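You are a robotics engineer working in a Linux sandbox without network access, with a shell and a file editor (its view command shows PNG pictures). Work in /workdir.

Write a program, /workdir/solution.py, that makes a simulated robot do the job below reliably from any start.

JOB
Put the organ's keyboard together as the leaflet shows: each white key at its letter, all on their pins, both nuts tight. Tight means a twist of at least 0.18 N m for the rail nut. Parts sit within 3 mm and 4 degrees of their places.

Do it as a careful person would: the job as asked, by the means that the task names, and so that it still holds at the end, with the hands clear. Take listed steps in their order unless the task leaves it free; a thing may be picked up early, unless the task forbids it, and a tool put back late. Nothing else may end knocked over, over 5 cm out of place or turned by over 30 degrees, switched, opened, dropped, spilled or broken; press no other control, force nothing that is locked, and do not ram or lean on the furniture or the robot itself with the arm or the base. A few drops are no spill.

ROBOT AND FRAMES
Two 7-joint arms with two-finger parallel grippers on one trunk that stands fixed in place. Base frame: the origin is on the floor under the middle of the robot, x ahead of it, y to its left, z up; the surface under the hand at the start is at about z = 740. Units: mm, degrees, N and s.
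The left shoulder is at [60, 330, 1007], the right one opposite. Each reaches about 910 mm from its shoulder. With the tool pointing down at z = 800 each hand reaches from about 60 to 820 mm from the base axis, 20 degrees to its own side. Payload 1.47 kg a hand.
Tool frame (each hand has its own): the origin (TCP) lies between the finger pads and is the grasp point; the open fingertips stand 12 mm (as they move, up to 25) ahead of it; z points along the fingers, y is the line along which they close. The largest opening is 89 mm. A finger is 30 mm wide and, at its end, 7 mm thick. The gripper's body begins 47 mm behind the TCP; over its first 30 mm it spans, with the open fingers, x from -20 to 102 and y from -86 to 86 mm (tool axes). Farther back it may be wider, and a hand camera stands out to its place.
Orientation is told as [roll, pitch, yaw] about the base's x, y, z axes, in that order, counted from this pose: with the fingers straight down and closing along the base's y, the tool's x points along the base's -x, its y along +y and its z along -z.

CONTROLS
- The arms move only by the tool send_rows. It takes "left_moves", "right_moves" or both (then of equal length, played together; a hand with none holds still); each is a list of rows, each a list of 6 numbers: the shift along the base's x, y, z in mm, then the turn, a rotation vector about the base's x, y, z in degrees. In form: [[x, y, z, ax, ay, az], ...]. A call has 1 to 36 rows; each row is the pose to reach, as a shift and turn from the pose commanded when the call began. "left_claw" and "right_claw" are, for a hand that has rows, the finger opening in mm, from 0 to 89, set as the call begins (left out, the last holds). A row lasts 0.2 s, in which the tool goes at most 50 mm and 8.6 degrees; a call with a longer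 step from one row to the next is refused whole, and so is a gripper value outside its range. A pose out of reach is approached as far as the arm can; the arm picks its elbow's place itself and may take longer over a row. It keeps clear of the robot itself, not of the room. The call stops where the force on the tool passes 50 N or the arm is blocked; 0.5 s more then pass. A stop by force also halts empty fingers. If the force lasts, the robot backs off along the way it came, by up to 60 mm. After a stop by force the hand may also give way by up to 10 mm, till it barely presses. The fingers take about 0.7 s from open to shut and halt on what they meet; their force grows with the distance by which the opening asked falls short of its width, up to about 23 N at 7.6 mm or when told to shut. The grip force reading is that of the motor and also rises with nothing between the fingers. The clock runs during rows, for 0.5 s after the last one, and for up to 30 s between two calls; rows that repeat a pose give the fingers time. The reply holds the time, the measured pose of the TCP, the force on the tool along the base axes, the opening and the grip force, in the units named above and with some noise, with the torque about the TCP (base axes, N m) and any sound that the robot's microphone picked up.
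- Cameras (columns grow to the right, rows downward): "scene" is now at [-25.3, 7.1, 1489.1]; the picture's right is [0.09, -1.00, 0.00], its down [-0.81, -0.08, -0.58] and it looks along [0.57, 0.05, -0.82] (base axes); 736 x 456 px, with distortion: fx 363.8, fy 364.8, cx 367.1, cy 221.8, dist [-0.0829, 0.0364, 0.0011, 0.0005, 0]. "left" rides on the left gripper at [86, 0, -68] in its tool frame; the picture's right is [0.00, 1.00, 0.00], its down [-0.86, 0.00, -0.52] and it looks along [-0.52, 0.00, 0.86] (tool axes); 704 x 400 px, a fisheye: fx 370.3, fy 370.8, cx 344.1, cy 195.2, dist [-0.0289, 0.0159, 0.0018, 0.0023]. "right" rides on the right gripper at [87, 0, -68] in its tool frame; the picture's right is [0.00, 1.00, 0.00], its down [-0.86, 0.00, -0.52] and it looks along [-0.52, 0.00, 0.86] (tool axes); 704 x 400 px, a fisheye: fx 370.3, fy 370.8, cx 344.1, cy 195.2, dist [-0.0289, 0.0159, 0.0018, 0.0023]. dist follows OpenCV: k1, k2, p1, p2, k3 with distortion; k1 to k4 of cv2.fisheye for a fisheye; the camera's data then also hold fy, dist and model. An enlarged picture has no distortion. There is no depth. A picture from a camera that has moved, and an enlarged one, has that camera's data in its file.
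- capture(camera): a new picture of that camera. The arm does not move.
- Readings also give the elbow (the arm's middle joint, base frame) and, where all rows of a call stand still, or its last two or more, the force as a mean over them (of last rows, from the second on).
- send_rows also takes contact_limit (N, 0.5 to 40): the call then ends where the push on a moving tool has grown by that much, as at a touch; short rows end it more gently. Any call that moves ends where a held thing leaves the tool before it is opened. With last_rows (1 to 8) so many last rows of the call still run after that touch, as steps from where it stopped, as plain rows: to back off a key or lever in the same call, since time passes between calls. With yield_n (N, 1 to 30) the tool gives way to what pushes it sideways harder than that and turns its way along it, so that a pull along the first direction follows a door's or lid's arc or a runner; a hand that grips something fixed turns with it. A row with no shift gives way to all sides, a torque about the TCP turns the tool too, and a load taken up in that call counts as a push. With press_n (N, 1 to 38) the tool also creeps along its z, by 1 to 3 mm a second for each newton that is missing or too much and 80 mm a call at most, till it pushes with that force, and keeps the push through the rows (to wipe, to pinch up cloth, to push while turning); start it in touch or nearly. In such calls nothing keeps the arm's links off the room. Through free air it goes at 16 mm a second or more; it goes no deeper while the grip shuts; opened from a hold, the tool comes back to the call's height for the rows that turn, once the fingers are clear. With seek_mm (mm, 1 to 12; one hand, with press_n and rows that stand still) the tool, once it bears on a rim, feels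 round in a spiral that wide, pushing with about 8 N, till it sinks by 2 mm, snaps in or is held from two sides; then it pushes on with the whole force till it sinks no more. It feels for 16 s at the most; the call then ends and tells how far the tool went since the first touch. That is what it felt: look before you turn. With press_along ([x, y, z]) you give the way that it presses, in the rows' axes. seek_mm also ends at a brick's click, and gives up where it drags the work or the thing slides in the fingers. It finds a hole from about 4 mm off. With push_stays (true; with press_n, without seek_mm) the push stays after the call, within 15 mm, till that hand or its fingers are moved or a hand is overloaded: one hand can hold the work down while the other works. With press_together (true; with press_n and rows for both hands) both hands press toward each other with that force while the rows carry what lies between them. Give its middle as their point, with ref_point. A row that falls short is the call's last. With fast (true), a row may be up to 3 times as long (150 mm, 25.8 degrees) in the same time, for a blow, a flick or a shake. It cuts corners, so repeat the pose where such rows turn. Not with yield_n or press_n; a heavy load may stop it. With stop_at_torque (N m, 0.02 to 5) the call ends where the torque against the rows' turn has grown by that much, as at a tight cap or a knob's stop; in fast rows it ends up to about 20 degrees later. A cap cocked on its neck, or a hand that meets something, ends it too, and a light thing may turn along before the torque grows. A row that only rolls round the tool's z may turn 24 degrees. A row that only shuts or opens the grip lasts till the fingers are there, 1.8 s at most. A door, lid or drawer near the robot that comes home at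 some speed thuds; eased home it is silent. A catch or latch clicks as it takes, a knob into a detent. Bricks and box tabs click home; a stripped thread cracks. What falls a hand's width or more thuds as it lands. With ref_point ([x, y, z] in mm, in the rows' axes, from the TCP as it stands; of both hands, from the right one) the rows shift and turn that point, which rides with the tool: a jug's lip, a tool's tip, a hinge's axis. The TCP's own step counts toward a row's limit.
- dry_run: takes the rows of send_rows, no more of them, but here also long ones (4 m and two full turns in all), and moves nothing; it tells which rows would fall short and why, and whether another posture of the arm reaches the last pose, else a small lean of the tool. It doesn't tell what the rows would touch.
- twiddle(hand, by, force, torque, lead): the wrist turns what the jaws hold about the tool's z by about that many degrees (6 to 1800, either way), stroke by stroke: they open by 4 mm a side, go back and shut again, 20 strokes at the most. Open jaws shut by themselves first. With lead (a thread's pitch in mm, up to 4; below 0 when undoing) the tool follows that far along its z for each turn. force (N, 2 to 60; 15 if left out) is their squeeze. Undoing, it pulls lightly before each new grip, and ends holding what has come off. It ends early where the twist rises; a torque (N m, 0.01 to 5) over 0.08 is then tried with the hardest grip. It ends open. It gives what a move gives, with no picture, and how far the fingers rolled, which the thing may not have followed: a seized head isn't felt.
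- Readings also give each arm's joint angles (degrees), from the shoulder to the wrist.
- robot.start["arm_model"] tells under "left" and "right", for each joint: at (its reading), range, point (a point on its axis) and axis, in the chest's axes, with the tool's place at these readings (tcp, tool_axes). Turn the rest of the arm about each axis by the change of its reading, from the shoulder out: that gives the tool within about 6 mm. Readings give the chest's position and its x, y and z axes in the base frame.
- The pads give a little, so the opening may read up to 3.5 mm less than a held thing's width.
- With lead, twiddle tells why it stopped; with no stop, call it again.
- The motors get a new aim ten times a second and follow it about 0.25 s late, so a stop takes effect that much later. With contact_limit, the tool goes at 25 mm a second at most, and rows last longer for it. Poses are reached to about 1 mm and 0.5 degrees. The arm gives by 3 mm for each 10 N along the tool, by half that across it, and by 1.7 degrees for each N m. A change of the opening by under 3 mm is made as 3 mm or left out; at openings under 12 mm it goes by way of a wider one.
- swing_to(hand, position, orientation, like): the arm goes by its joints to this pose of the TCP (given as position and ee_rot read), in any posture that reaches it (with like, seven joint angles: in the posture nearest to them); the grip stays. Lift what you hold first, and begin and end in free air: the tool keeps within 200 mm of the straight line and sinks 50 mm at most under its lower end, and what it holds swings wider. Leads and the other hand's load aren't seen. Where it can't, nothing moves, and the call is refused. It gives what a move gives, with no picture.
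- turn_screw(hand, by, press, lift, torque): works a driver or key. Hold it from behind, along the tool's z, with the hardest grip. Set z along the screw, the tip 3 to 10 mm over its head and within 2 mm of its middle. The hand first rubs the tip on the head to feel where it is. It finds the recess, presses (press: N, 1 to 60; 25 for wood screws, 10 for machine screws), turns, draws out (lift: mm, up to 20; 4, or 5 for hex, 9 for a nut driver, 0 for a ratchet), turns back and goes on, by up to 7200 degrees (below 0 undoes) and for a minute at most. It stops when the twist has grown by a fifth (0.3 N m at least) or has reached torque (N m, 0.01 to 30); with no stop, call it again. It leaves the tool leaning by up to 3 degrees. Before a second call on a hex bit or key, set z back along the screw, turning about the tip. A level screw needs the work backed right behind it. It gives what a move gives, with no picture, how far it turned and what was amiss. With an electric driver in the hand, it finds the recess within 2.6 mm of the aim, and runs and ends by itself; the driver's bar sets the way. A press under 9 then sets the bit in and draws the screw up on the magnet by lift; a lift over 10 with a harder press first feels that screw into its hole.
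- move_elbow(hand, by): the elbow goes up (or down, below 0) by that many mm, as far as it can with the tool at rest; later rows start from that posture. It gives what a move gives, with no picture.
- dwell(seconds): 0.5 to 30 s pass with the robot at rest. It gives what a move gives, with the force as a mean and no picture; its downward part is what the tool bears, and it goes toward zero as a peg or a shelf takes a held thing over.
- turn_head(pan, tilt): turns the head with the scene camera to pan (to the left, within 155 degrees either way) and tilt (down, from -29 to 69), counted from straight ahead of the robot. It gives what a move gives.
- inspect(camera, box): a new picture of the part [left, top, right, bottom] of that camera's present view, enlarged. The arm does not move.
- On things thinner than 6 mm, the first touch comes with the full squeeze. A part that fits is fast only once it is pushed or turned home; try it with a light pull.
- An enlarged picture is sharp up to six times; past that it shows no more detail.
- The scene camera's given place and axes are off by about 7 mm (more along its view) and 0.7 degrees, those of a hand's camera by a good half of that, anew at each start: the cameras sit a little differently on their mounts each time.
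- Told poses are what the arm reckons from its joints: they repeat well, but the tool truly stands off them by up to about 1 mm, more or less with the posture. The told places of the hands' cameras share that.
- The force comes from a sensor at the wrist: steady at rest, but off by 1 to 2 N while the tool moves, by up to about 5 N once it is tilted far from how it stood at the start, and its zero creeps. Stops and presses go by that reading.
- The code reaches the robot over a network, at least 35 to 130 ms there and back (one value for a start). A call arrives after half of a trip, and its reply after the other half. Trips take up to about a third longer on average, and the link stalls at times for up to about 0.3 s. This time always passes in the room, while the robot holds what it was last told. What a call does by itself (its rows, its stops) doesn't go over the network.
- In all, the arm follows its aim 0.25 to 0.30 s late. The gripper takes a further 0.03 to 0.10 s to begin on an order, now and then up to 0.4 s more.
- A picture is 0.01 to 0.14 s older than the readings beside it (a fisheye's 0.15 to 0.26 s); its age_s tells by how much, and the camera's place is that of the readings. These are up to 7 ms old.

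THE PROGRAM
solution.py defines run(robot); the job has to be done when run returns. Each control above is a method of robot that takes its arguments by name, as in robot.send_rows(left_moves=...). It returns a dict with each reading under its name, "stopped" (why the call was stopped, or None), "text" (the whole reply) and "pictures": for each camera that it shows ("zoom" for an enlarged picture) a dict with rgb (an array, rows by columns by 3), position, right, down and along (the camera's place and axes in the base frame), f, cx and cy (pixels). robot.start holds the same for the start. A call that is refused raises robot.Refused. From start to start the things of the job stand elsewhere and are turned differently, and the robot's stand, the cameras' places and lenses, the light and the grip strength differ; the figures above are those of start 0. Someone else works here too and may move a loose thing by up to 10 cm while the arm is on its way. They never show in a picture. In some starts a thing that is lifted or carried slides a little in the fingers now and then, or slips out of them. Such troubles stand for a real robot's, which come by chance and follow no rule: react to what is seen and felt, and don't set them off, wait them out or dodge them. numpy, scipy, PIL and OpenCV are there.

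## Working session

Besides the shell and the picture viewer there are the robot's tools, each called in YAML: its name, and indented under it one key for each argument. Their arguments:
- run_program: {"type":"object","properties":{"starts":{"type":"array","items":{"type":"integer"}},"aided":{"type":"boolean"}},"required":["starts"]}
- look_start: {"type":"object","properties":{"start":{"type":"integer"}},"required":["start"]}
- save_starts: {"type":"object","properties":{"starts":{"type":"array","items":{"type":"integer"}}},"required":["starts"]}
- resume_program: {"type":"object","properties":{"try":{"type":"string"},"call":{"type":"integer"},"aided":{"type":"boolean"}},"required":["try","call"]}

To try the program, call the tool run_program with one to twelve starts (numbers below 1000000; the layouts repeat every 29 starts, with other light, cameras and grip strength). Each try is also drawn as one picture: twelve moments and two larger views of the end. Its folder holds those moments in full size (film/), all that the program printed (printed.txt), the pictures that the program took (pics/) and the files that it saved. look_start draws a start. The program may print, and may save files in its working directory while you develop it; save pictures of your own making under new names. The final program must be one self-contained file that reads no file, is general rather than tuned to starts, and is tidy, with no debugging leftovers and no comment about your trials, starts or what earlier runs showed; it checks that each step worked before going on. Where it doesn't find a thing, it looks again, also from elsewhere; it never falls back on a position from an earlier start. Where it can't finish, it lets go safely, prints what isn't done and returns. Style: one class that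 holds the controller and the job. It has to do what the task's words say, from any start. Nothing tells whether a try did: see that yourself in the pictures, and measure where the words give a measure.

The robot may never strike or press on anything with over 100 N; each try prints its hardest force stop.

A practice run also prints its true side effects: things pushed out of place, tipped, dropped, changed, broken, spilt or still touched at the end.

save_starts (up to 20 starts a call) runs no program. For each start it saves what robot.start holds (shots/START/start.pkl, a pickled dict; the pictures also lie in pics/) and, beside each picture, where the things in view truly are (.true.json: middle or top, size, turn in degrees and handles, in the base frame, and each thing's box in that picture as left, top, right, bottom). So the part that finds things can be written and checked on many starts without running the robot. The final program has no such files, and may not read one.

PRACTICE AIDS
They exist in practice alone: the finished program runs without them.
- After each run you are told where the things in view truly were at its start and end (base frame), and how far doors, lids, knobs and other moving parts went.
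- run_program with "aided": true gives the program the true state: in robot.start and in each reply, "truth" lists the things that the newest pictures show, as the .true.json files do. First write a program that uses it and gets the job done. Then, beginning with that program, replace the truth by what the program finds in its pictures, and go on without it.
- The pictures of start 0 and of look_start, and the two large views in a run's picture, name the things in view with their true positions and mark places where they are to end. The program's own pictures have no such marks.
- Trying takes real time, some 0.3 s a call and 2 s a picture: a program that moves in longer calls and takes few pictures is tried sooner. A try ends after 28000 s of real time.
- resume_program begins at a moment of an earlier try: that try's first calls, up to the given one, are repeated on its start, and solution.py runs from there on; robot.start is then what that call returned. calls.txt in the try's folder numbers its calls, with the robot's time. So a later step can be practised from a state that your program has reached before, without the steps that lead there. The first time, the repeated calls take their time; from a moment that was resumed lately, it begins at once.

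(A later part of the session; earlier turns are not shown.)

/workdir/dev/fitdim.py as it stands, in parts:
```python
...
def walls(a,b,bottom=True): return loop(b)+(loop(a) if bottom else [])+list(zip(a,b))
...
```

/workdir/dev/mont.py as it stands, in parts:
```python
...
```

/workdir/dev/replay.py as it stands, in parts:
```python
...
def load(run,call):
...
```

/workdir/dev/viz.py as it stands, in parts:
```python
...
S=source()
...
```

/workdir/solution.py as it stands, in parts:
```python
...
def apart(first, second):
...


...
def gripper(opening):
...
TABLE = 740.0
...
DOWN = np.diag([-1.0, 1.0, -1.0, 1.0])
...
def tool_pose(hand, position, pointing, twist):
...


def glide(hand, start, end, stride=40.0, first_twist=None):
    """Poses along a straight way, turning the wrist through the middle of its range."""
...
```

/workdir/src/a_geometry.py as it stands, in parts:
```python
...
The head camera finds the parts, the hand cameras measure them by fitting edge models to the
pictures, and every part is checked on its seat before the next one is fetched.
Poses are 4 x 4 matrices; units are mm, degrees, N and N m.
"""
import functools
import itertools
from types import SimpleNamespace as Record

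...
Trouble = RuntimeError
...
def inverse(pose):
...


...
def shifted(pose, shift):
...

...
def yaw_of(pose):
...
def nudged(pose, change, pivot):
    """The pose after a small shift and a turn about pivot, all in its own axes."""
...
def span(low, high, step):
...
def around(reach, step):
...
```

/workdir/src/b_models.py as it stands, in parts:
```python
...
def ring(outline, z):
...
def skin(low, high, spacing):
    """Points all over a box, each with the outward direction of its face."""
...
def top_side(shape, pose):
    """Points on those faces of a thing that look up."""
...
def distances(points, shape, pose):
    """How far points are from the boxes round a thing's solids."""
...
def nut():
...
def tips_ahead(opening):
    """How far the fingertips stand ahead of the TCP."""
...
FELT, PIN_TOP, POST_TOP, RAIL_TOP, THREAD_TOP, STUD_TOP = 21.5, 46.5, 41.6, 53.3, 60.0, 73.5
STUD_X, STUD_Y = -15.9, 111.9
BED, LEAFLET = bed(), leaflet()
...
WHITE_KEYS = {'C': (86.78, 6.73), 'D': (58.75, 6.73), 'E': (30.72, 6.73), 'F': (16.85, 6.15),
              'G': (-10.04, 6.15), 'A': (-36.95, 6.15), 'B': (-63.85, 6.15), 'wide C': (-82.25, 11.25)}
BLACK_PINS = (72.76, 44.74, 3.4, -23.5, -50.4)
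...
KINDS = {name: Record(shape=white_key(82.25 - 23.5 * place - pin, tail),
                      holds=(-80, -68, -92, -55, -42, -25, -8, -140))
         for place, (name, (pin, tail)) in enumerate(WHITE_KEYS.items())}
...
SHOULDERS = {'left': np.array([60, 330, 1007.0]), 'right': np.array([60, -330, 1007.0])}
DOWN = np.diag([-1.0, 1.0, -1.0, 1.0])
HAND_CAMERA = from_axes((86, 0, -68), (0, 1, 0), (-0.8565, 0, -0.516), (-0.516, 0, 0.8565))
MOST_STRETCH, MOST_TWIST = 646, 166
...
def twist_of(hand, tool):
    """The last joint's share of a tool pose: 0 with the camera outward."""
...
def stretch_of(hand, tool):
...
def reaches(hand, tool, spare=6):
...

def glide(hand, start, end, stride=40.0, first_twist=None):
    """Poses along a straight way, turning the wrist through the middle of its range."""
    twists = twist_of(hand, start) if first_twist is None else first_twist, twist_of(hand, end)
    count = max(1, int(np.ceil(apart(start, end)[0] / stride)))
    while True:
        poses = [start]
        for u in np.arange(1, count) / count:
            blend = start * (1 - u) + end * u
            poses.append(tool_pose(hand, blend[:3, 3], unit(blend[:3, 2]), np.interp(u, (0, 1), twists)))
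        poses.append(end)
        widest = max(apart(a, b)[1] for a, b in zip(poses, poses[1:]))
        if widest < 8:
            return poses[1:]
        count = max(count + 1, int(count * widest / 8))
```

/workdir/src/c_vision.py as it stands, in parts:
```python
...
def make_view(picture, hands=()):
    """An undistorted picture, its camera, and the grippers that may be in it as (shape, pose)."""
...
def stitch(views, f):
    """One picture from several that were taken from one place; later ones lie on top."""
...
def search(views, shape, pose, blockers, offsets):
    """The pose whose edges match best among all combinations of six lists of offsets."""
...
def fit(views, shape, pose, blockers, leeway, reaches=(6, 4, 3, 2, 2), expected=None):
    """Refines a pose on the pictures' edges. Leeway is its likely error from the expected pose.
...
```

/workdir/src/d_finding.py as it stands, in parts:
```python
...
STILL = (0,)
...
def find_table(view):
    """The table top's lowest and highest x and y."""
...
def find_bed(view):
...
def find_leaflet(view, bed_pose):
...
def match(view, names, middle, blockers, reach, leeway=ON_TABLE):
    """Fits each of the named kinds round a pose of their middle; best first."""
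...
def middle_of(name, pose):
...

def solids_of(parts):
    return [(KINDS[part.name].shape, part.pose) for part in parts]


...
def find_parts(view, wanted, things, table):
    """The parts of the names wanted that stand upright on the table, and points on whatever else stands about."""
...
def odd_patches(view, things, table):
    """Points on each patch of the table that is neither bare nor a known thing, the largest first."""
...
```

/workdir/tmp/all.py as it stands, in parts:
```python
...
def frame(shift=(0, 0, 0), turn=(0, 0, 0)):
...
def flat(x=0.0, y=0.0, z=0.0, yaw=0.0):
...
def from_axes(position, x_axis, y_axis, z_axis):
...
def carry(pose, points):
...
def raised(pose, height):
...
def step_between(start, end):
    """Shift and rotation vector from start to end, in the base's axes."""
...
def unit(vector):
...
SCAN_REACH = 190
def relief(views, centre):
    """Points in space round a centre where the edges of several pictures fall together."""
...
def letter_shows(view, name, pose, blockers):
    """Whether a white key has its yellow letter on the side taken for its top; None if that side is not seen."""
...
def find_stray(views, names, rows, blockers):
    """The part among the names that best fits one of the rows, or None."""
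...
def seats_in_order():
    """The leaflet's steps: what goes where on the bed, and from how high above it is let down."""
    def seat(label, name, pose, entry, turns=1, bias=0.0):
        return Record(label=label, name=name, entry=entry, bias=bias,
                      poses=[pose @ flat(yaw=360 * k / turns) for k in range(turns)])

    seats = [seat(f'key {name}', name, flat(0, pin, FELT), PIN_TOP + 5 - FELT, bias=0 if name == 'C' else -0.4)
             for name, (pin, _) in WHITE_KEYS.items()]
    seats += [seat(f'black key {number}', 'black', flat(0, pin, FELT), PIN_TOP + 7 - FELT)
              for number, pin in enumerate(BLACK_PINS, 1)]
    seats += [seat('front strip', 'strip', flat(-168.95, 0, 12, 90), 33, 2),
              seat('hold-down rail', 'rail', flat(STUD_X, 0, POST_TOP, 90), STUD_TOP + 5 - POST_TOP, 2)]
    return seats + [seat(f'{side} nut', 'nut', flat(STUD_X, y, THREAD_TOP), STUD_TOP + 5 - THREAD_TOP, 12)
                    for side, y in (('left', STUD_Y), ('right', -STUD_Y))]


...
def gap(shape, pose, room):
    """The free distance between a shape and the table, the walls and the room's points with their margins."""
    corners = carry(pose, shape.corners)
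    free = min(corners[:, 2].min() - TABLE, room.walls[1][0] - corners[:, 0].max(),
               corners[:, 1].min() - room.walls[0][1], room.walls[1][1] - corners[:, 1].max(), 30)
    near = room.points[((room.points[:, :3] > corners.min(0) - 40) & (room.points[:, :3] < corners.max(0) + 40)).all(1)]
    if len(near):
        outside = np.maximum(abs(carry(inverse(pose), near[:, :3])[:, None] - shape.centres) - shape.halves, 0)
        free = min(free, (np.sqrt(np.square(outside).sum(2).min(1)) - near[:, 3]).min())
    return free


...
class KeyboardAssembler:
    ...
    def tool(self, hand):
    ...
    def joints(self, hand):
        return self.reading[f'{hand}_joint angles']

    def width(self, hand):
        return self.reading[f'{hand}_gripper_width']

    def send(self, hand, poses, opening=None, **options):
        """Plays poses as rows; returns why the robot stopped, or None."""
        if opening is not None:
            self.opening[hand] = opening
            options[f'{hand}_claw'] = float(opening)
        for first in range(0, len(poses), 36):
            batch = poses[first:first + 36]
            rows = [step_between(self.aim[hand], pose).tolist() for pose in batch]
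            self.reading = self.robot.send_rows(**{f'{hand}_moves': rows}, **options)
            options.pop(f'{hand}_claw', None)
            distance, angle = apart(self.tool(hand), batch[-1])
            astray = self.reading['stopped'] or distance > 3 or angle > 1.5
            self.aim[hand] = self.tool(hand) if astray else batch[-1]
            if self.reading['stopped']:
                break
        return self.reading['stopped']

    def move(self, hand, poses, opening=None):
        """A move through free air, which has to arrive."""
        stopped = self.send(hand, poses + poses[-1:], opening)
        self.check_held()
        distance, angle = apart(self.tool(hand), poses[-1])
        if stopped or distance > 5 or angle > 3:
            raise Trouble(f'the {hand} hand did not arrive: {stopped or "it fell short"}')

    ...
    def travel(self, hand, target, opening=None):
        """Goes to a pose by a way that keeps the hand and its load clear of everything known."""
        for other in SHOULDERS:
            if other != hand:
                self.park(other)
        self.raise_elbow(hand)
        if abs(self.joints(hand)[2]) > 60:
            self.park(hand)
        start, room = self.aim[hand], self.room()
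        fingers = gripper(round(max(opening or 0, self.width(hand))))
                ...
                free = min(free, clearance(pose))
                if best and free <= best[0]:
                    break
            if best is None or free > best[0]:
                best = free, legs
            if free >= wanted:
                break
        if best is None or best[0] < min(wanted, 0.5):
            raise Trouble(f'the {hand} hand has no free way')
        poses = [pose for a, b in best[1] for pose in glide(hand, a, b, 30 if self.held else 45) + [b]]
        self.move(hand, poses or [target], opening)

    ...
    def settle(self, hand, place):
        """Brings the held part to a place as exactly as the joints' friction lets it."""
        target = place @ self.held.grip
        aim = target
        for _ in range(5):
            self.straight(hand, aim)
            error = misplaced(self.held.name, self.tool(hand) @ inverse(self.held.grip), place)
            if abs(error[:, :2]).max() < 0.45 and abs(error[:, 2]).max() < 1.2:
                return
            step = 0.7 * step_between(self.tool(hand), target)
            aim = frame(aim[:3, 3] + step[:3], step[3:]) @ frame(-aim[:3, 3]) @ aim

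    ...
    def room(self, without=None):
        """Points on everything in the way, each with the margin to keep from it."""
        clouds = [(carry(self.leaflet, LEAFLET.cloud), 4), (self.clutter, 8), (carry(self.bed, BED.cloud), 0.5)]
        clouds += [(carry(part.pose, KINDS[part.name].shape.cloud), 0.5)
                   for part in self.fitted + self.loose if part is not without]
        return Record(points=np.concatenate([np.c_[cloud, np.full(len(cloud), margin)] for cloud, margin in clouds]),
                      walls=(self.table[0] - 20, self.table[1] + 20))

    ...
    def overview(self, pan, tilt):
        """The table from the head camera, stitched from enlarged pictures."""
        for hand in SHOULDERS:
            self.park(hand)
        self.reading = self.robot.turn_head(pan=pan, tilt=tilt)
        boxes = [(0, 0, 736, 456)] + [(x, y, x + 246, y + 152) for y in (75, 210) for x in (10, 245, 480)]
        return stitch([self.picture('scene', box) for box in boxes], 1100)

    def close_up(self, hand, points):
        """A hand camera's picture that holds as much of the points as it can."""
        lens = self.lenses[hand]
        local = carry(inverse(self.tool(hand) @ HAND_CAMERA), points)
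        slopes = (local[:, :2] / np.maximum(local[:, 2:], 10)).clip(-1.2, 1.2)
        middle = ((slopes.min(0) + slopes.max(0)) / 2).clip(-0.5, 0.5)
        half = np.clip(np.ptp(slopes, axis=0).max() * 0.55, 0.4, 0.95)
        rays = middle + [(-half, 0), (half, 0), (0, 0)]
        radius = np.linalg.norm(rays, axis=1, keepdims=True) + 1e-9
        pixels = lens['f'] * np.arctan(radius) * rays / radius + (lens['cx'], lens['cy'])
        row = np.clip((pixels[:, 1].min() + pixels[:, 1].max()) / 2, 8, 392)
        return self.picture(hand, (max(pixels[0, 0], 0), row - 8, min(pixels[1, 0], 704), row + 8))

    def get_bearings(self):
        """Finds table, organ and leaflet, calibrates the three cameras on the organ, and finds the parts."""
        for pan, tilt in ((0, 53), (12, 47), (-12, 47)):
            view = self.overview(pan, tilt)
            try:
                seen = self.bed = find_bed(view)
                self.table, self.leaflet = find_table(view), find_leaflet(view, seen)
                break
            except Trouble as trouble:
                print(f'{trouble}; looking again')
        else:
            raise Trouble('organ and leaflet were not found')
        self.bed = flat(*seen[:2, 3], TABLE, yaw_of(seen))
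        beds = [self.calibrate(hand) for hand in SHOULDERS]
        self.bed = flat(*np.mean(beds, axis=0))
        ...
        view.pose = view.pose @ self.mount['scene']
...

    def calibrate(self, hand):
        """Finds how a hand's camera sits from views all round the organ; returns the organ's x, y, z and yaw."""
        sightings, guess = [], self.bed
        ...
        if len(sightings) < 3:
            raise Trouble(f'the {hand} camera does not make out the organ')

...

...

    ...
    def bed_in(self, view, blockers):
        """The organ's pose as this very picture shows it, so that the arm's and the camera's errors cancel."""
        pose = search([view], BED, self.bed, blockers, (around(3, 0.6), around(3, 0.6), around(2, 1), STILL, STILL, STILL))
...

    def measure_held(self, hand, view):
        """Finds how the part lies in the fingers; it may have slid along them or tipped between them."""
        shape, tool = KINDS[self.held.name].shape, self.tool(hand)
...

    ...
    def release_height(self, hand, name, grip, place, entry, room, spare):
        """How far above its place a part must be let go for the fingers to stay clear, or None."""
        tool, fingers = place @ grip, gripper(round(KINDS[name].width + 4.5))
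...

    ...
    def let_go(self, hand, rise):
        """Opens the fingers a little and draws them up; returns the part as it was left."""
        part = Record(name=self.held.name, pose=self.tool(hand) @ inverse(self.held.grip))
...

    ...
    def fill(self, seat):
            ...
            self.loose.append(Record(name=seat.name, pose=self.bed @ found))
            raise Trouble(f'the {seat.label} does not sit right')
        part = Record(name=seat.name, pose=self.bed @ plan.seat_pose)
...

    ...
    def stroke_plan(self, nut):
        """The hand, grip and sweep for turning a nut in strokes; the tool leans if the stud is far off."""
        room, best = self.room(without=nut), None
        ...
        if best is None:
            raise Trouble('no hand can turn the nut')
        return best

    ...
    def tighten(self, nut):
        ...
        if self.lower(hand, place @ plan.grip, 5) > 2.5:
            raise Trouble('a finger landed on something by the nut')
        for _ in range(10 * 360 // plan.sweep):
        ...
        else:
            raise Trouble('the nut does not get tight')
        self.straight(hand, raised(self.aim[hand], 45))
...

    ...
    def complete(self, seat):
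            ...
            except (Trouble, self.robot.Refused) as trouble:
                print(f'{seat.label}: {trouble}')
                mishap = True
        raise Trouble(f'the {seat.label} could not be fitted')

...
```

```bash
cd /workdir; grep -n "width=\|top=" tmp/src_v1/b_models.py; python3 - <<'E'
import pickle,glob,numpy as np
np.set_printoptions(precision=2,suppress=True,linewidth=200)
f=sorted(glob.glob('shots/*/start.pkl'))[0]; d=pickle.load(open(f,'rb')); m=d['arm_model']
for h in m:
    print(h, type(m[h]))
    x=m[h]
    print({k:v for k,v in x.items() if k!='joints'} if isinstance(x,dict) else x)
    if isinstance(x,dict) and 'joints' in x:
        for j in x['joints']: print('  ',j)
E
grep -h "pick_up" runs/02[01]*/log.txt | sed -E 's/.*pick_up: (wide C|[A-Za-z]+) .* width ([0-9.]+).*/\1 \2/' | sort | uniq -c | awk '{k=$2; if($2=="wide"){k="wide";v=$4}else v=$3; a[k]=a[k]" "v} END{for(k in a)print k,a[k]}'
```

```text
147:KINDS = {name: Record(shape=white_key(82.25 - 23.5 * place - pin, tail), width=2 * tail, top=18.4,
151:    black=Record(shape=black_key(), width=10.5, top=28.9, holds=(-60, -72, -46, -88)),
152:    strip=Record(shape=strip(), width=10, top=22, holds=(0, 25, -25, 50, -50, 75, -75, 95, -95)),
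153:    rail=Record(shape=rail(), width=17.6, top=11.7, holds=(0, 25, -25, 50, -50, 75, -75, 105, -105)),
154:    nut=Record(shape=nut(), width=24.6, top=16, holds=(0,)))
left <class 'dict'>
{'at': [12.41, 4.62, 20.45, 99.98, -1.66, 75.73, -146.8], 'range': [[-175.0, 175.0], [-116.0, 118.0], [-175.0, 175.0], [-3.0, 181.0], [-175.0, 175.0], [-95.0, 178.0], [-175.0, 175.0]], 'point': [[60.0, 330.0, 0.0], [60.0, 330.0, 0.0], [83.1, 324.9, 292.0], [127.0, 296.5, 288.1], [421.9, 106.1, 278.5], [421.9, 106.1, 278.5], [485.5, 64.5, 181.5]], 'axis': [[0.0, 0.0, -1.0], [0.2149, 0.9766, 0.0], [-0.0787, 0.0173, -0.9967], [0.5415, 0.8402, -0.0282], [-0.8107, 0.5308, 0.2471], [0.5477, 0.8367, -0.0001], [0.0005, -0.0002, 1.0]], 'slides': [False, False, False, False, False, False, False], 'tcp': [485.4, 64.5, 31.7], 'tool_axes': [[-1.0, 0.0002, 0.0005], [0.0002, 1.0, 0.0002], [-0.0005, 0.0002, -1.0]]}
right <class 'dict'>
{'at': [-65.94, -13.19, 41.87, 116.07, 9.16, 73.96, 152.61], 'range': [[-175.0, 175.0], [-116.0, 118.0], [-175.0, 175.0], [-3.0, 181.0], [-175.0, 175.0], [-95.0, 178.0], [-175.0, 175.0]], 'point': [[60.0, -330.0, 0.0], [60.0, -330.0, 0.0], [32.7, -269.0, 285.3], [80.3, -289.4, 294.2], [397.0, -439.5, 273.5], [397.0, -439.5, 273.5], [464.7, -474.4, 176.6]], 'axis': [[0.0, 0.0, 1.0], [0.9131, 0.4077, 0.0], [-0.093, 0.2084, 0.9736], [0.415, 0.897, -0.1523], [0.8539, -0.4418, -0.2752], [0.4597, 0.8881, 0.0007], [0.0013, 0.0001, -1.0]], 'slides': [False, False, False, False, False, False, False], 'tcp': [464.9, -474.4, 26.8], 'tool_axes': [[-1.0, -0.0003, -0.0013], [-0.0003, 1.0, 0.0001], [0.0013, 0.0001, -1.0]]}
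A  11.8 11.9 12.0
B  11.8 11.9 12.0
strip  10.0 10.1 9.9
C  13.1 13.2 13.3
nut  24.4 24.5
D  13.1 13.2 13.3
E  13.1 13.2 13.3
rail  17.9 18.0 18.1
F  11.8 11.9 12.0 12.6
G  11.8 11.9 12.0
wide  22.3 22.4 22.5 22.6
black  10.7 10.8 11.1 11.2 11.3 11.5 11.6 11.7 12.0
```

```bash
cd /workdir/dev; cat > ik.py <<'E'
from viz import *
from scipy.spatial.transform import Rotation as R
from scipy.optimize import least_squares
M=pickle.load(open(sorted(glob.glob('/workdir/shots/*/start.pkl'))[0],'rb'))['arm_model']
def fk(h,q,joint=None):
    m=M[h]; T=np.eye(4); pts=[]
    for a,p,ax,v in zip(m['at'],m['point'],m['axis'],q):
        pts.append(S.carry(T,p)+(0,0,1007)); T=T@S.frame(p,S.unit(np.array(ax))*(v-a))@S.frame(-np.array(p))
    t=S.from_axes(m['tcp'],*m['tool_axes'])
    return (S.raised(T@t,1007),pts) if joint else S.raised(T@t,1007)
def ik(h,tool,w=1):
    s=1 if h=='right' else -1; o=tool[:3,3]-S.SHOULDERS[h]
    q0=np.array([s*np.degrees(np.arctan2(o[1],o[0])),10,0,100,0,70,s*S.twist_of(h,tool)])
    r=least_squares(lambda q:np.r_[S.step_between(fk(h,q),tool)*(1,1,1,5,5,5),w*q[2]*.01],q0)
    return r.x,np.abs(r.fun[:6]).max()
if __name__=='__main__':
  for h in ('left',):
    for x,y in ((430,0),(500,0),(480,-60)):
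     for yaw in (0,-20,20,45,90):
      for roll in ((-45,) if yaw<90 else (-45,45)):
       for cam in (0,180):
        for pitch in (0,20,-20):
          if yaw==90 and cam==0: continue
          t=S.flat(x,y,S.TABLE+90,yaw)@S.frame(turn=(roll,0,0))@S.frame(turn=(0,pitch,0))@S.flat(yaw=cam)@S.DOWN
          q,e=ik(h,t)
          if x==430 or yaw==0: print(x,y,'yaw',yaw,'roll',roll,'cam',t[:2,0].round(1),'pitch',pitch,q.round().astype(int),'model',round(-S.twist_of(h,t)),'ERR' if e>1 else '')
E
python3 ik.py
```

```text
430 0 yaw 0 roll -45 cam [-1.  0.] pitch 0 [  31   12    0  135   82   38 -220] model -164 
430 0 yaw 0 roll -45 cam [-0.9  0.2] pitch 20 [  24   22    0  121   60   60 -207] model -167 
430 0 yaw 0 roll -45 cam [-0.9 -0.2] pitch -20 [ 23  22   0 147 -48 -40 -98] model -154 
430 0 yaw 0 roll -45 cam [ 1. -0.] pitch 0 [ 31  12   0 135  82  38 -40] model 16 
430 0 yaw 0 roll -45 cam [ 0.9 -0.2] pitch 20 [ 24  22   0 121  60  60 -27] model 13 
430 0 yaw 0 roll -45 cam [0.9 0.2] pitch -20 [ 23  22   0 147 -48 -40  82] model 26 
430 0 yaw -20 roll -45 cam [-0.9  0.3] pitch 0 [  26   18    0  126   63   52 -221] model -179 
430 0 yaw -20 roll -45 cam [-0.8  0.5] pitch 20 [  24   30    0  106   46   74 -210] model -179 
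430 0 yaw -20 roll -45 cam [-1.   0.1] pitch -20 [  32   11    0  137   95   35 -244] model -179 
430 0 yaw -20 roll -45 cam [ 0.9 -0.3] pitch 0 [ 26  18   0 126  63  52 -41] model 1 
430 0 yaw -20 roll -45 cam [ 0.8 -0.5] pitch 20 [ 24  30   0 106  46  74 -30] model 1 
430 0 yaw -20 roll -45 cam [ 1.  -0.1] pitch -20 [ 32  11   0 137  95  35 -64] model 1 
430 0 yaw 20 roll -45 cam [-0.9 -0.3] pitch 0 [  39    9    0  138  109   23 -224] model -142 
430 0 yaw 20 roll -45 cam [-1.  -0.1] pitch 20 [  28   15    0  132   78   46 -205] model -154 
430 0 yaw 20 roll -45 cam [-0.8 -0.5] pitch -20 [  41   19    0  155   -2  -42 -109] model -111 
430 0 yaw 20 roll -45 cam [0.9 0.3] pitch 0 [ 39   9   0 138 109  23 -44] model 38 
430 0 yaw 20 roll -45 cam [1.  0.1] pitch 20 [ 28  15   0 132  78  46 -25] model 26 
430 0 yaw 20 roll -45 cam [0.8 0.5] pitch -20 [ 41  19   0 155  -2 -42  71] model 69 
430 0 yaw 45 roll -45 cam [-0.7 -0.7] pitch 0 [ 38  16   0 154  -8 -35 -88] model -97 
430 0 yaw 45 roll -45 cam [-0.8 -0.5] pitch 20 [  37    9    0  139  111   28 -210] model -130 
430 0 yaw 45 roll -45 cam [-0.5 -0.8] pitch -20 [  63   23    0  145   55  -40 -122] model -59 
430 0 yaw 45 roll -45 cam [0.7 0.7] pitch 0 [ 38  16   0 154  -8 -35  92] model 83 
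430 0 yaw 45 roll -45 cam [0.8 0.5] pitch 20 [ 37   9   0 139 111  28 -30] model 50 
430 0 yaw 45 roll -45 cam [0.5 0.8] pitch -20 [ 63  23   0 145  55 -40  58] model 121 
430 0 yaw 90 roll -45 cam [0. 1.] pitch 0 [ 50  11   0 137 -90  33 220] model 158 
430 0 yaw 90 roll -45 cam [0.2 0.9] pitch 20 [ 56  20   0 151  33 -41 102] model 142 
430 0 yaw 90 roll -45 cam [-0.2  0.9] pitch -20 [ 59  19   0 125 -65  55 206] model 163 
430 0 yaw 90 roll 45 cam [0. 1.] pitch 0 [ 31  46   0  76  21  98 116] model 130 
430 0 yaw 90 roll 45 cam [-0.2  0.9] pitch 20 [ 25  37   0  94  36  84 108] model 133 
430 0 yaw 90 roll 45 cam [0.2 0.9] pitch -20 [ 37  59   0  53   8 115 119] model 124 
500 0 yaw 0 roll -45 cam [-1.  0.] pitch 0 [  26   21    0  122   75   41 -215] model -166 
500 0 yaw 0 roll -45 cam [-0.9  0.2] pitch 20 [  20   32    0  105   55   65 -203] model -169 
500 0 yaw 0 roll -45 cam [-0.9 -0.2] pitch -20 [  34   17    0  128  114   23 -245] model -160 
500 0 yaw 0 roll -45 cam [ 1. -0.] pitch 0 [ 26  21   0 122  75  41 -35] model 14 
500 0 yaw 0 roll -45 cam [ 0.9 -0.2] pitch 20 [ 20  32   0 105  55  65 -23] model 11 
500 0 yaw 0 roll -45 cam [0.9 0.2] pitch -20 [ 34  17   0 128 114  23 -65] model 20 
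480 -60 yaw 0 roll -45 cam [-1.  0.] pitch 0 [  34   23    0  120   79   36 -212] model -160 
480 -60 yaw 0 roll -45 cam [-0.9  0.2] pitch 20 [  27   32    0  104   59   61 -200] model -164 
480 -60 yaw 0 roll -45 cam [-0.9 -0.2] pitch -20 [ 215 -145    0  113   21 -103 -303] model -150 
480 -60 yaw 0 roll -45 cam [ 1. -0.] pitch 0 [ 34  23   0 120  79  36 -32] model 20 
480 -60 yaw 0 roll -45 cam [ 0.9 -0.2] pitch 20 [ 27  32   0 104  59  61 -20] model 16 
480 -60 yaw 0 roll -45 cam [0.9 0.2] pitch -20 [ 27  29   0 131 -52 -34  92] model 30 
```

```bash
cd /workdir; cat src/a_*.py src/b_*.py src/c_*.py > solution.py; cat >> solution.py <<'E'

def run(robot):
    R = {'r': robot.start}
    def tool(hand):
        turn = Rotation.from_euler('xyz', R['r'][f'{hand}_ee_rot'], degrees=True)
        return frame(R['r'][f'{hand}_position'], turn.as_rotvec(degrees=True)) @ DOWN
    def J(h): return np.round(R['r'][h + '_joint angles']).astype(int).tolist()
    def swing(hand, t, like=None):
        s = 1 if hand == 'right' else -1; o = t[:3, 3] - SHOULDERS[hand]
        like = like or [s * np.degrees(np.arctan2(o[1], o[0])), -40, 0, 105, 0, 80, s * twist_of(hand, t)]
        e = Rotation.from_matrix((t @ DOWN)[:3, :3]).as_euler('xyz', degrees=True); t0 = R['r']['t']
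        R['r'] = robot.swing_to(hand=hand, position=t[:3, 3].tolist(), orientation=e.tolist(), like=[float(x) for x in like])
        print('swing', hand, J(hand), np.round(apart(tool(hand), t), 1), round(R['r']['t'] - t0, 1))
    def go(hand, t, claw=None, **k):
        a = tool(hand); P = glide(hand, a, t, 30) + [t]
        if claw: k[hand + '_claw'] = claw
        R['r'] = robot.send_rows(**{hand + '_moves': [step_between(a, p).tolist() for p in P]}, **k)
        print('go', hand, J(hand), np.round(apart(tool(hand), t), 1), R['r']['stopped'], R['r'][hand + '_force'])
    rest = {h: tool_pose(h, SHOULDERS[h] + (200, 0, 230), DOWN[:3, 2], 0) for h in SHOULDERS}
    for h in SHOULDERS: swing(h, rest[h])
    def pose(hand, x, pitch): return flat(x, 0, TABLE + 90) @ frame(turn=(-45 if hand == 'left' else 45, 0, 0)) @ frame(turn=(0, pitch, 0)) @ flat(yaw=180) @ DOWN
    def via(h, t):
        p = .75 * t[:3, 3] + .25 * rest[h][:3, 3]; p[2] = max(p[2], TABLE + 200)
        swing(h, tool_pose(h, p, DOWN[:3, 2], twist_of(h, t)))
    t = pose('right', 420, 0); via('right', t); go('right', t, 18)
    t = pose('left', 540, 16) @ frame((0, 0, -70)); via('left', t); go('left', t, 28)
    for stagger in (140, 120, 100, 80, 60, 50):
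        for pitch in (0, 16, 25):
            t = pose('left', 420 + stagger, pitch); a = tool('left')
            P = glide('left', a, t @ frame((0, 0, -70)), 40) + glide('left', t @ frame((0, 0, -70)), t, 10)
            r = robot.dry_run(left_moves=[step_between(a, p).tolist() for p in P])
            print(stagger, pitch, len(P), round(distances(carry(t, gripper(28).skin[:, :3]), gripper(18), tool('right')).min(), 1), r['text'][:170].replace('\n', ' '))
    t = pose('left', 500, 16); go('left', t @ frame((0, 0, -70))); go('left', t, contact_limit=5)
    robot.inspect(camera='scene', box=[270, 200, 520, 350]); robot.capture(camera='right')
    go('left', tool('left') @ frame((0, 0, -70))); swing('left', rest['left']); swing('right', rest['right'])
E
python3 -c "compile(open('solution.py').read(),'s','exec')"
```

```text
(no output)
```

run_program:
  starts: [0]

```text
start 0: the program ran to its end; ended at 28 s after 31 calls; force stops 0; side effects: none; picture: runs/023_start0/film.png
truly, at the start (base frame, mm): white organ key middle [570.0, -332.0, 749.0], turned -99.0 degrees; black organ key middle [610.0, 332.0, 754.0], turned -88.0 degrees; white organ key middle [526.0, 284.0, 749.0], turned -81.0 degrees; black organ key middle [632.0, 181.0, 754.0], turned -91.0 degrees; white organ key middle [549.0, 133.0, 749.0], turned 99.0 degrees; white organ key middle [605.0, -539.0, 749.0], turned 150.0 degrees; black organ key middle [627.0, -282.0, 754.0], turned -87.0 degrees; white organ key middle [668.0, 375.0, 749.0], turned -96.0 degrees; black organ key middle [615.0, -385.0, 754.0], turned -88.0 degrees; white organ key middle [582.0, -425.0, 749.0], turned -87.0 degrees; black organ key middle [813.0, -255.0, 754.0], turned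 127.0 degrees; white organ key middle [593.0, 224.0, 749.0], turned 94.0 degrees; wide organ key middle [593.0, -229.0, 749.0], turned 98.0 degrees; front strip middle [380.0, -37.0, 751.0], turned -117.0 degrees; hold-down rail middle [505.0, 438.0, 746.0], turned 4.0 degrees; rail nut middle [829.0, -398.0, 748.0], turned -107.0 degrees
truly, at the end (base frame, mm): white organ key middle [570.0, -332.0, 749.0], turned -99.0 degrees; black organ key middle [610.0, 332.0, 754.0], turned -88.0 degrees; white organ key middle [526.0, 284.0, 749.0], turned -81.0 degrees; black organ key middle [632.0, 181.0, 754.0], turned -91.0 degrees; white organ key middle [549.0, 133.0, 749.0], turned 99.0 degrees; white organ key middle [605.0, -539.0, 749.0], turned 150.0 degrees; black organ key middle [627.0, -282.0, 754.0], turned -87.0 degrees; white organ key middle [668.0, 375.0, 749.0], turned -96.0 degrees; black organ key middle [615.0, -385.0, 754.0], turned -88.0 degrees; white organ key middle [582.0, -425.0, 749.0], turned -87.0 degrees; black organ key middle [813.0, -255.0, 754.0], turned 127.0 degrees; white organ key middle [593.0, 224.0, 749.0], turned 94.0 degrees; wide organ key middle [593.0, -229.0, 749.0], turned 98.0 degrees; front strip middle [380.0, -37.0, 751.0], turned -117.0 degrees; hold-down rail middle [505.0, 438.0, 746.0], turned 4.0 degrees; rail nut middle [829.0, -398.0, 748.0], turned -107.0 degrees
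swing left [0, -40, 0, 104, 0, 116, 0] [0.6 0.3] 3.6
swing right [-1, -41, 0, 105, 0, 116, -1] [0.5 0.3] 3.8
swing right [11, -12, 26, 133, 6, 58, 12] [0.4 0.1] 1.9
go right [13, 11, 20, 137, 81, 34, -40] [0.7 0.2] None [-0.4, -0.2, 0.7]
swing left [24, 1, 3, 116, 0, 63, 11] [0.8 0.2] 2.0
go left [11, 31, 2, 98, 50, 70, -19] [1.3 0.3] None [-1.5, -1.4, 2.2]
140 0 9 11.8 every row is in reach
140 16 9 18.2 every row is in reach
140 25 10 19.9 every row is in reach
120 0 9 0.0 every row is in reach
120 16 9 2.3 every row is in reach
120 25 10 4.7 every row is in reach
100 0 9 0.0 every row is in reach
100 16 9 0.0 every row is in reach
100 25 10 0.0 every row is in reach
80 0 9 0.0 every row is in reach
80 16 10 0.0 every row is in reach
80 25 10 0.0 every row is in reach
60 0 9 0.0 every row is in reach
60 16 10 0.0 every row is in reach
60 25 10 0.0 every row is in reach
50 0 10 0.0 every row is in reach
50 16 10 0.0 every row is in reach
50 25 10 0.0 every row is in reach
go left [12, 24, 3, 108, 51, 66, -21] [0.7 0.3] None [-1.5, -1.3, 2.0]
go left [16, 29, 6, 110, 55, 58, -23] [0.6 0.3] None [-1.4, -1.1, 1.9]
go left [12, 25, 4, 108, 51, 66, -21] [0.8 0.3] None [-1.7, -1.3, 2.1]
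swing left [-1, -40, 0, 104, 0, 116, -1] [0.1 0.1] 2.2
swing right [0, -40, 0, 104, 0, 116, 0] [0.7 0.2] 2.5
```

```bash
cd /workdir; ls runs/023_start0/pics | grep png | tail -5; python3 -c "
import cv2,glob,numpy as np
f=sorted(glob.glob('runs/023_start0/pics/*.png'))[-2:]; a=[cv2.imread(x) for x in f]; a=[cv2.resize(x,(int(x.shape[1]*450/x.shape[0]),450)) for x in a]; cv2.imwrite('tmp/a.png',np.hstack(a))"
```

```text
000_left.png
000_right.png
000_scene.png
030_zoom.png
031_right.png
```

View /workdir/tmp/a.png

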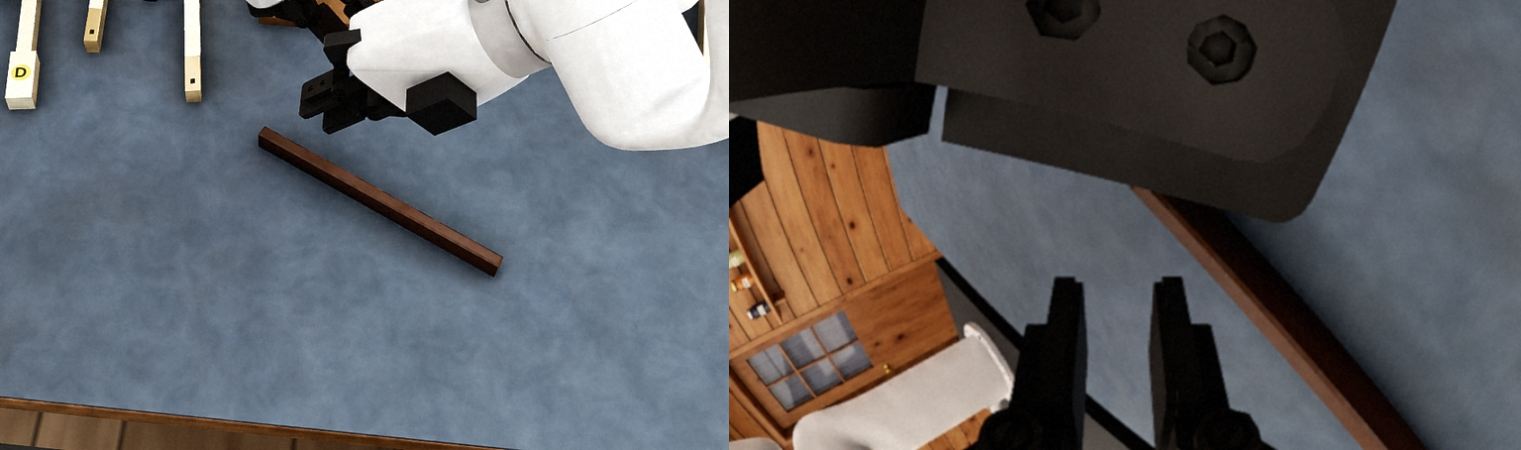

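```bash
cd /workdir; cat > src/e_plan.py <<'E'


# ---------------------------------------------------------------- grips and seats

LOOK_OPENING, LOOK_HEIGHT = 50, 70
NUT_OPENING = 34
PITCHES = (0, 8, -8, 16, -16, 25, -25, 35, -35, 45, -45)


def side_frame(name, side):
    """Axes in a part's frame with z out of one of its sides, which are counted in quarter turns from its top."""
    return frame((0, 0, 10.5), (0, 90 * side, 0)) if name == 'nut' else frame(turn=(90 * side, 0, 0))


def sides_up(part):
    """The sides of a part that the fingers can come from, the most level first."""
    ups = [(part.pose @ side_frame(part.name, side))[2, 2] for side in range(4)]
    return [side for side in np.argsort(ups)[::-1].tolist() if ups[side] >= min(0.55, max(ups))]


def lying(name, side):
    """A part's pose on a level with one side up and its middle over the origin."""
    turned = inverse(side_frame(name, side))
    corners = carry(turned, KINDS[name].shape.corners)
    return shifted(turned, -corners.min(0) - np.ptp(corners, axis=0) * (0.5, 0.5, 0))


def lies_on_something(part):
    on_table = carry(lying(part.name, sides_up(part)[0]), KINDS[part.name].shape.middle)
    return centre_of(part)[2] > TABLE + on_table[2] + 5


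def make_grip(name, side, hold, pitch, yaw):
    """Fingers across a part at hold, coming from one side and leaning by pitch along it; pose is the tool's."""
    facing, lean = side_frame(name, side), np.sin(np.radians(pitch))
    solids = [carry(inverse(facing), solid) for solid in KINDS[name].shape.solids]
    corners = np.concatenate([each for each in solids if each[:, 0].min() - 14 < hold < each[:, 0].max() + 14])
    flanks = corners[:, 1].min(), corners[:, 1].max()
    top = min(corners[abs(corners[:, 1] - flank) < 1, 2].max() for flank in flanks)
    depth = min((12 if side else 8) + 10 * abs(lean), top - corners[:, 2].min() - 2.5)
    anchor = (8 if name == 'nut' and side % 2 else 14) * lean
    width = flanks[1] - flanks[0]
    pose = (facing @ flat(hold, np.mean(flanks), top - depth + (15 - abs(anchor)) * abs(lean), yaw)
            @ frame(turn=(0, pitch, 0)) @ DOWN @ frame((anchor, 0, -tips_ahead(width))))
    return Record(pose=pose, side=side, hold=hold, pitch=pitch, width=width,
                  cost=abs(pitch) + 0.2 * abs(hold - KINDS[name].holds[0]))


@functools.lru_cache(maxsize=None)
def grips_for(name, side):
    """All grips on one side of a kind of part, the steadiest first."""
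    pitches = PITCHES + (55, -55) if name == 'nut' and side else PITCHES
    grips = [make_grip(name, side, *choice) for choice in itertools.product(KINDS[name].holds, pitches, (0, 180))]
    return sorted(grips, key=lambda grip: grip.cost)


def spins_for(name, side):
    """The turns about the upright by which a grip stays the same grip."""
    return range(0, 180, 30) if name == 'nut' and side % 2 == 0 else STILL


def drawn_back(tool, distance):
    """The pose as nearly above as the fingers can go while they stay on both sides of a part."""
    return shifted(tool, distance * unit((0, 0, 1) - tool[2, 1] * tool[:3, 1]))


def taking_over(giver, name, grip):
    """The other hand's grip on a toppled bar, a quarter turn nearer to its top than the giver's; or None.

    The two hands lean by 45 degrees, each from its own side, and both cameras point away from the robot.
    """
    facing = grip[:3, 1] * (1 if giver == 'left' else -1)
    side = max(range(4), key=lambda each: side_frame(name, each)[:3, 2] @ facing)
    for other in grips_for(name, side) if side != 2 and abs(grip[0, 2]) < 0.35 else ():
        stagger = other.pose[0, 3] - grip[0, 3]
        between_bodies = abs(stagger) + 70 * grip[0, 2] * np.sign(stagger)
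        if other.pitch == 0 and other.pose[0, 0] * grip[0, 0] > 0 and min(abs(stagger), between_bodies) > 54:
            return other
    return None


@functools.lru_cache(maxsize=None)
def turnings(name, side):
    """The hands and grips that get a toppled part a quarter turn nearer to upright.

    A bar is handed over; a nut is taken with the tool leaning one way and set down with it leaning the other.
    """
    def turns(hand, grip):
        if name == 'nut':
            return abs(grip.pitch) == 55 and (side == 2 or grip.pose[2, 2] < 0)
        return taking_over(hand, name, grip.pose) is not None

    return [Record(hand=hand, grip=grip, pose=None, cost=0)
            for grip, hand in itertools.product(grips_for(name, side), SHOULDERS) if turns(hand, grip)]


def seats_in_order():
    """The leaflet's steps: what goes where on the bed.

    A part is let down from entry above its seat, and may be let go once all of it is below engaged.
    Probes are the points on its top that a fingertip checks; bias keeps a key off its neighbour.
    """
    def seat(label, name, pose, entry, engaged, probes=(), turns=1, bias=flat()):
        return Record(label=label, name=name, entry=entry, engaged=engaged, bias=bias, part=None, done=False,
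                      poses=[pose @ flat(yaw=360 * k / turns) for k in range(turns)],
                      probes=[pose @ frame(point) for point in probes])

    seats = [seat(f'key {name}', name, flat(0, pin, FELT), 30, 16.5,
                  [(-140, KINDS[name].shape.centres[0][1], 18.4), (-45, 0, 18.4)],
                  bias=flat() if name == 'C' else flat(y=-0.4, yaw=0.25))
             for name, (pin, _) in WHITE_KEYS.items()]
    seats += [seat(f'black key {number}', 'black', flat(0, pin, FELT), 32, 16.5, [(-90, 0, 28.9), (-45, 0, 28.9)])
              for number, pin in enumerate(BLACK_PINS, 1)]
    seats += [seat('front strip', 'strip', flat(-168.95, 0, 12, 90), 33, 20, [(75, 4, 22), (-75, 4, 22)], 2),
              seat('hold-down rail', 'rail', flat(STUD_X, 0, POST_TOP, 90), 37, 23, [(75, 0, 11.7), (-75, 0, 11.7)], 2)]
    return seats + [seat(f'{side} nut', 'nut', flat(STUD_X, y, THREAD_TOP), 18.5, 8.5, turns=12)
                    for side, y in (('left', STUD_Y), ('right', -STUD_Y))]


def misplaced(name, pose, place):
    """How far each end of a part is from where it would be at a place."""
    shape = KINDS[name].shape
    ends = [(0, 0, 0), (0, 0, 16)] if name == 'nut' else shape.middle + np.outer((0.5, -0.5), (shape.size[0], 0, 0))
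    return carry(pose, ends) - carry(place, ends)


def gap(shape, pose, room):
    """The free distance between a shape and the table, the walls and the room's points with their margins."""
    corners = carry(pose, shape.corners)
    low, high = corners.min(0), corners.max(0)
    free = min(low[2] - TABLE, low[1] - room.walls[0][1], *(room.walls[1] - high[:2]), 30)
    near = room.points[((room.points[:, :3] > low - 40) & (room.points[:, :3] < high + 40)).all(1)]
    return (distances(near[:, :3], shape, pose) - near[:, 3]).min(initial=free)


def free_places(name, side, near, room):
    """Poses of a part with one side up on the bare table in front of the robot, the nearest first."""
    shape, pose = KINDS[name].shape, lying(name, side)
    half = carry(pose, shape.corners).max(0)[:2]
    for x, y in sorted(itertools.product(span(340, 620, 40), around(360, 40)), key=lambda at: np.hypot(*(at - near))):
        nearby = room.points[np.hypot(*(room.points[:, :2] - (x, y)).T) < half[0] + 50, :3]
        for yaw in range(0, 360, 30):
            place = flat(x, y, TABLE, yaw)
            if (carry(place @ pose, shape.corners)[:, 0].min() > room.walls[0][0] + 60
                    and not (abs(carry(inverse(place), nearby)[:, :2]) < half + 25).all(1).any()):
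                yield place @ pose
E
cat > src/f_job.py <<'E'


# ---------------------------------------------------------------- the controller and the job

class KeyboardAssembler:
    HEAD_POSES = ((0, 53), (16, 48), (-16, 48))
    TIGHT = 0.22
    ATTEMPTS = 16

    def __init__(self, robot):
        self.robot = robot
        self.reading = robot.start
        self.lenses = robot.start['pictures']
        self.aim = {hand: self.tool(hand) for hand in SHOULDERS}
        self.mount = {camera: np.eye(4) for camera in ('scene', *SHOULDERS)}
        self.table = self.bed = self.leaflet = self.held = None
        self.clutter = np.zeros((0, 3))
        self.seats = seats_in_order()
        self.loose, self.lost, self.failed = [], [], []
        self.leads, self.scans = iter(()), 0

    # ---- moving

    def tool(self, hand):
        turn = Rotation.from_euler('xyz', self.reading[f'{hand}_ee_rot'], degrees=True)
        return frame(self.reading[f'{hand}_position'], turn.as_rotvec(degrees=True)) @ DOWN

    def width(self, hand):
        return self.reading[f'{hand}_gripper_width']

    def send(self, hand, poses, opening=None, **options):
        """Plays poses as rows; returns why the robot stopped, or None."""
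        claw = {} if opening is None else {f'{hand}_claw': float(opening)}
        for first in range(0, len(poses), 36):
            batch = poses[first:first + 36]
            rows = [step_between(self.aim[hand], pose).tolist() for pose in batch]
            self.reading = self.robot.send_rows(**{f'{hand}_moves': rows}, **claw, **options)
            stopped, claw = self.reading['stopped'], {}
            distance, angle = apart(self.tool(hand), batch[-1])
            self.aim[hand] = self.tool(hand) if stopped or distance > 3 or angle > 1.5 else batch[-1]
            if stopped:
                break
        if stopped and self.held:
            self.reading = self.robot.dwell(seconds=0.5)
        self.check_held()
        return stopped

    def move(self, hand, poses, opening=None):
        """A move through free air, which has to arrive."""
        stopped = self.send(hand, poses + poses[-1:], opening)
        distance, angle = apart(self.tool(hand), poses[-1])
        if stopped or distance > 5 or angle > 3:
            self.failed.append((hand, poses[-1]))
            raise Trouble(f'the {hand} hand did not arrive: {stopped or "it fell short"}')

    def straight(self, hand, target, stride=40):
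        self.move(hand, glide(hand, self.aim[hand], target, stride))

    def feel(self, hand, target, limit):
        """Goes slowly to a pose until something pushes back; returns the distance left."""
        self.send(hand, glide(hand, self.aim[hand], target, 2.5) + [target], contact_limit=limit)
        return apart(self.tool(hand), target)[0]

    def rise(self, hand, height):
        """Goes straight up to a height above the table, unless the hand is higher."""
        if (short := TABLE + height - self.aim[hand][2, 3]) > 1:
            self.send(hand, glide(hand, self.aim[hand], raised(self.aim[hand], short), 15))

    def set_fingers(self, hand, opening):
        self.send(hand, [self.aim[hand]], opening)
        return self.width(hand)

    def swing(self, hand, tool):
        """Goes to a pose by the joints, into the plain posture with the elbow on top."""
        mirror = 1 if hand == 'right' else -1
        x, y, _ = tool[:3, 3] - SHOULDERS[hand]
        like = [mirror * np.degrees(np.arctan2(y, x)), -40, 0, 105, 0, 80, mirror * twist_of(hand, tool)]
        turn = Rotation.from_matrix((tool @ DOWN)[:3, :3]).as_euler('xyz', degrees=True)
        self.reading = self.robot.swing_to(hand=hand, position=tool[:3, 3].tolist(), orientation=turn.tolist(),
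                                           like=[float(angle) for angle in like])
        self.aim[hand] = self.tool(hand)
        self.check_held()

    def parked(self, hand):
        return apart(self.aim[hand], resting(hand))[0] < 10

    def park(self, hand):
        """Takes a hand up and out of the way of the other hand and of the head camera."""
        if not self.parked(hand):
            self.rise(hand, 115)
            x, _, z = self.aim[hand][:3, 3]
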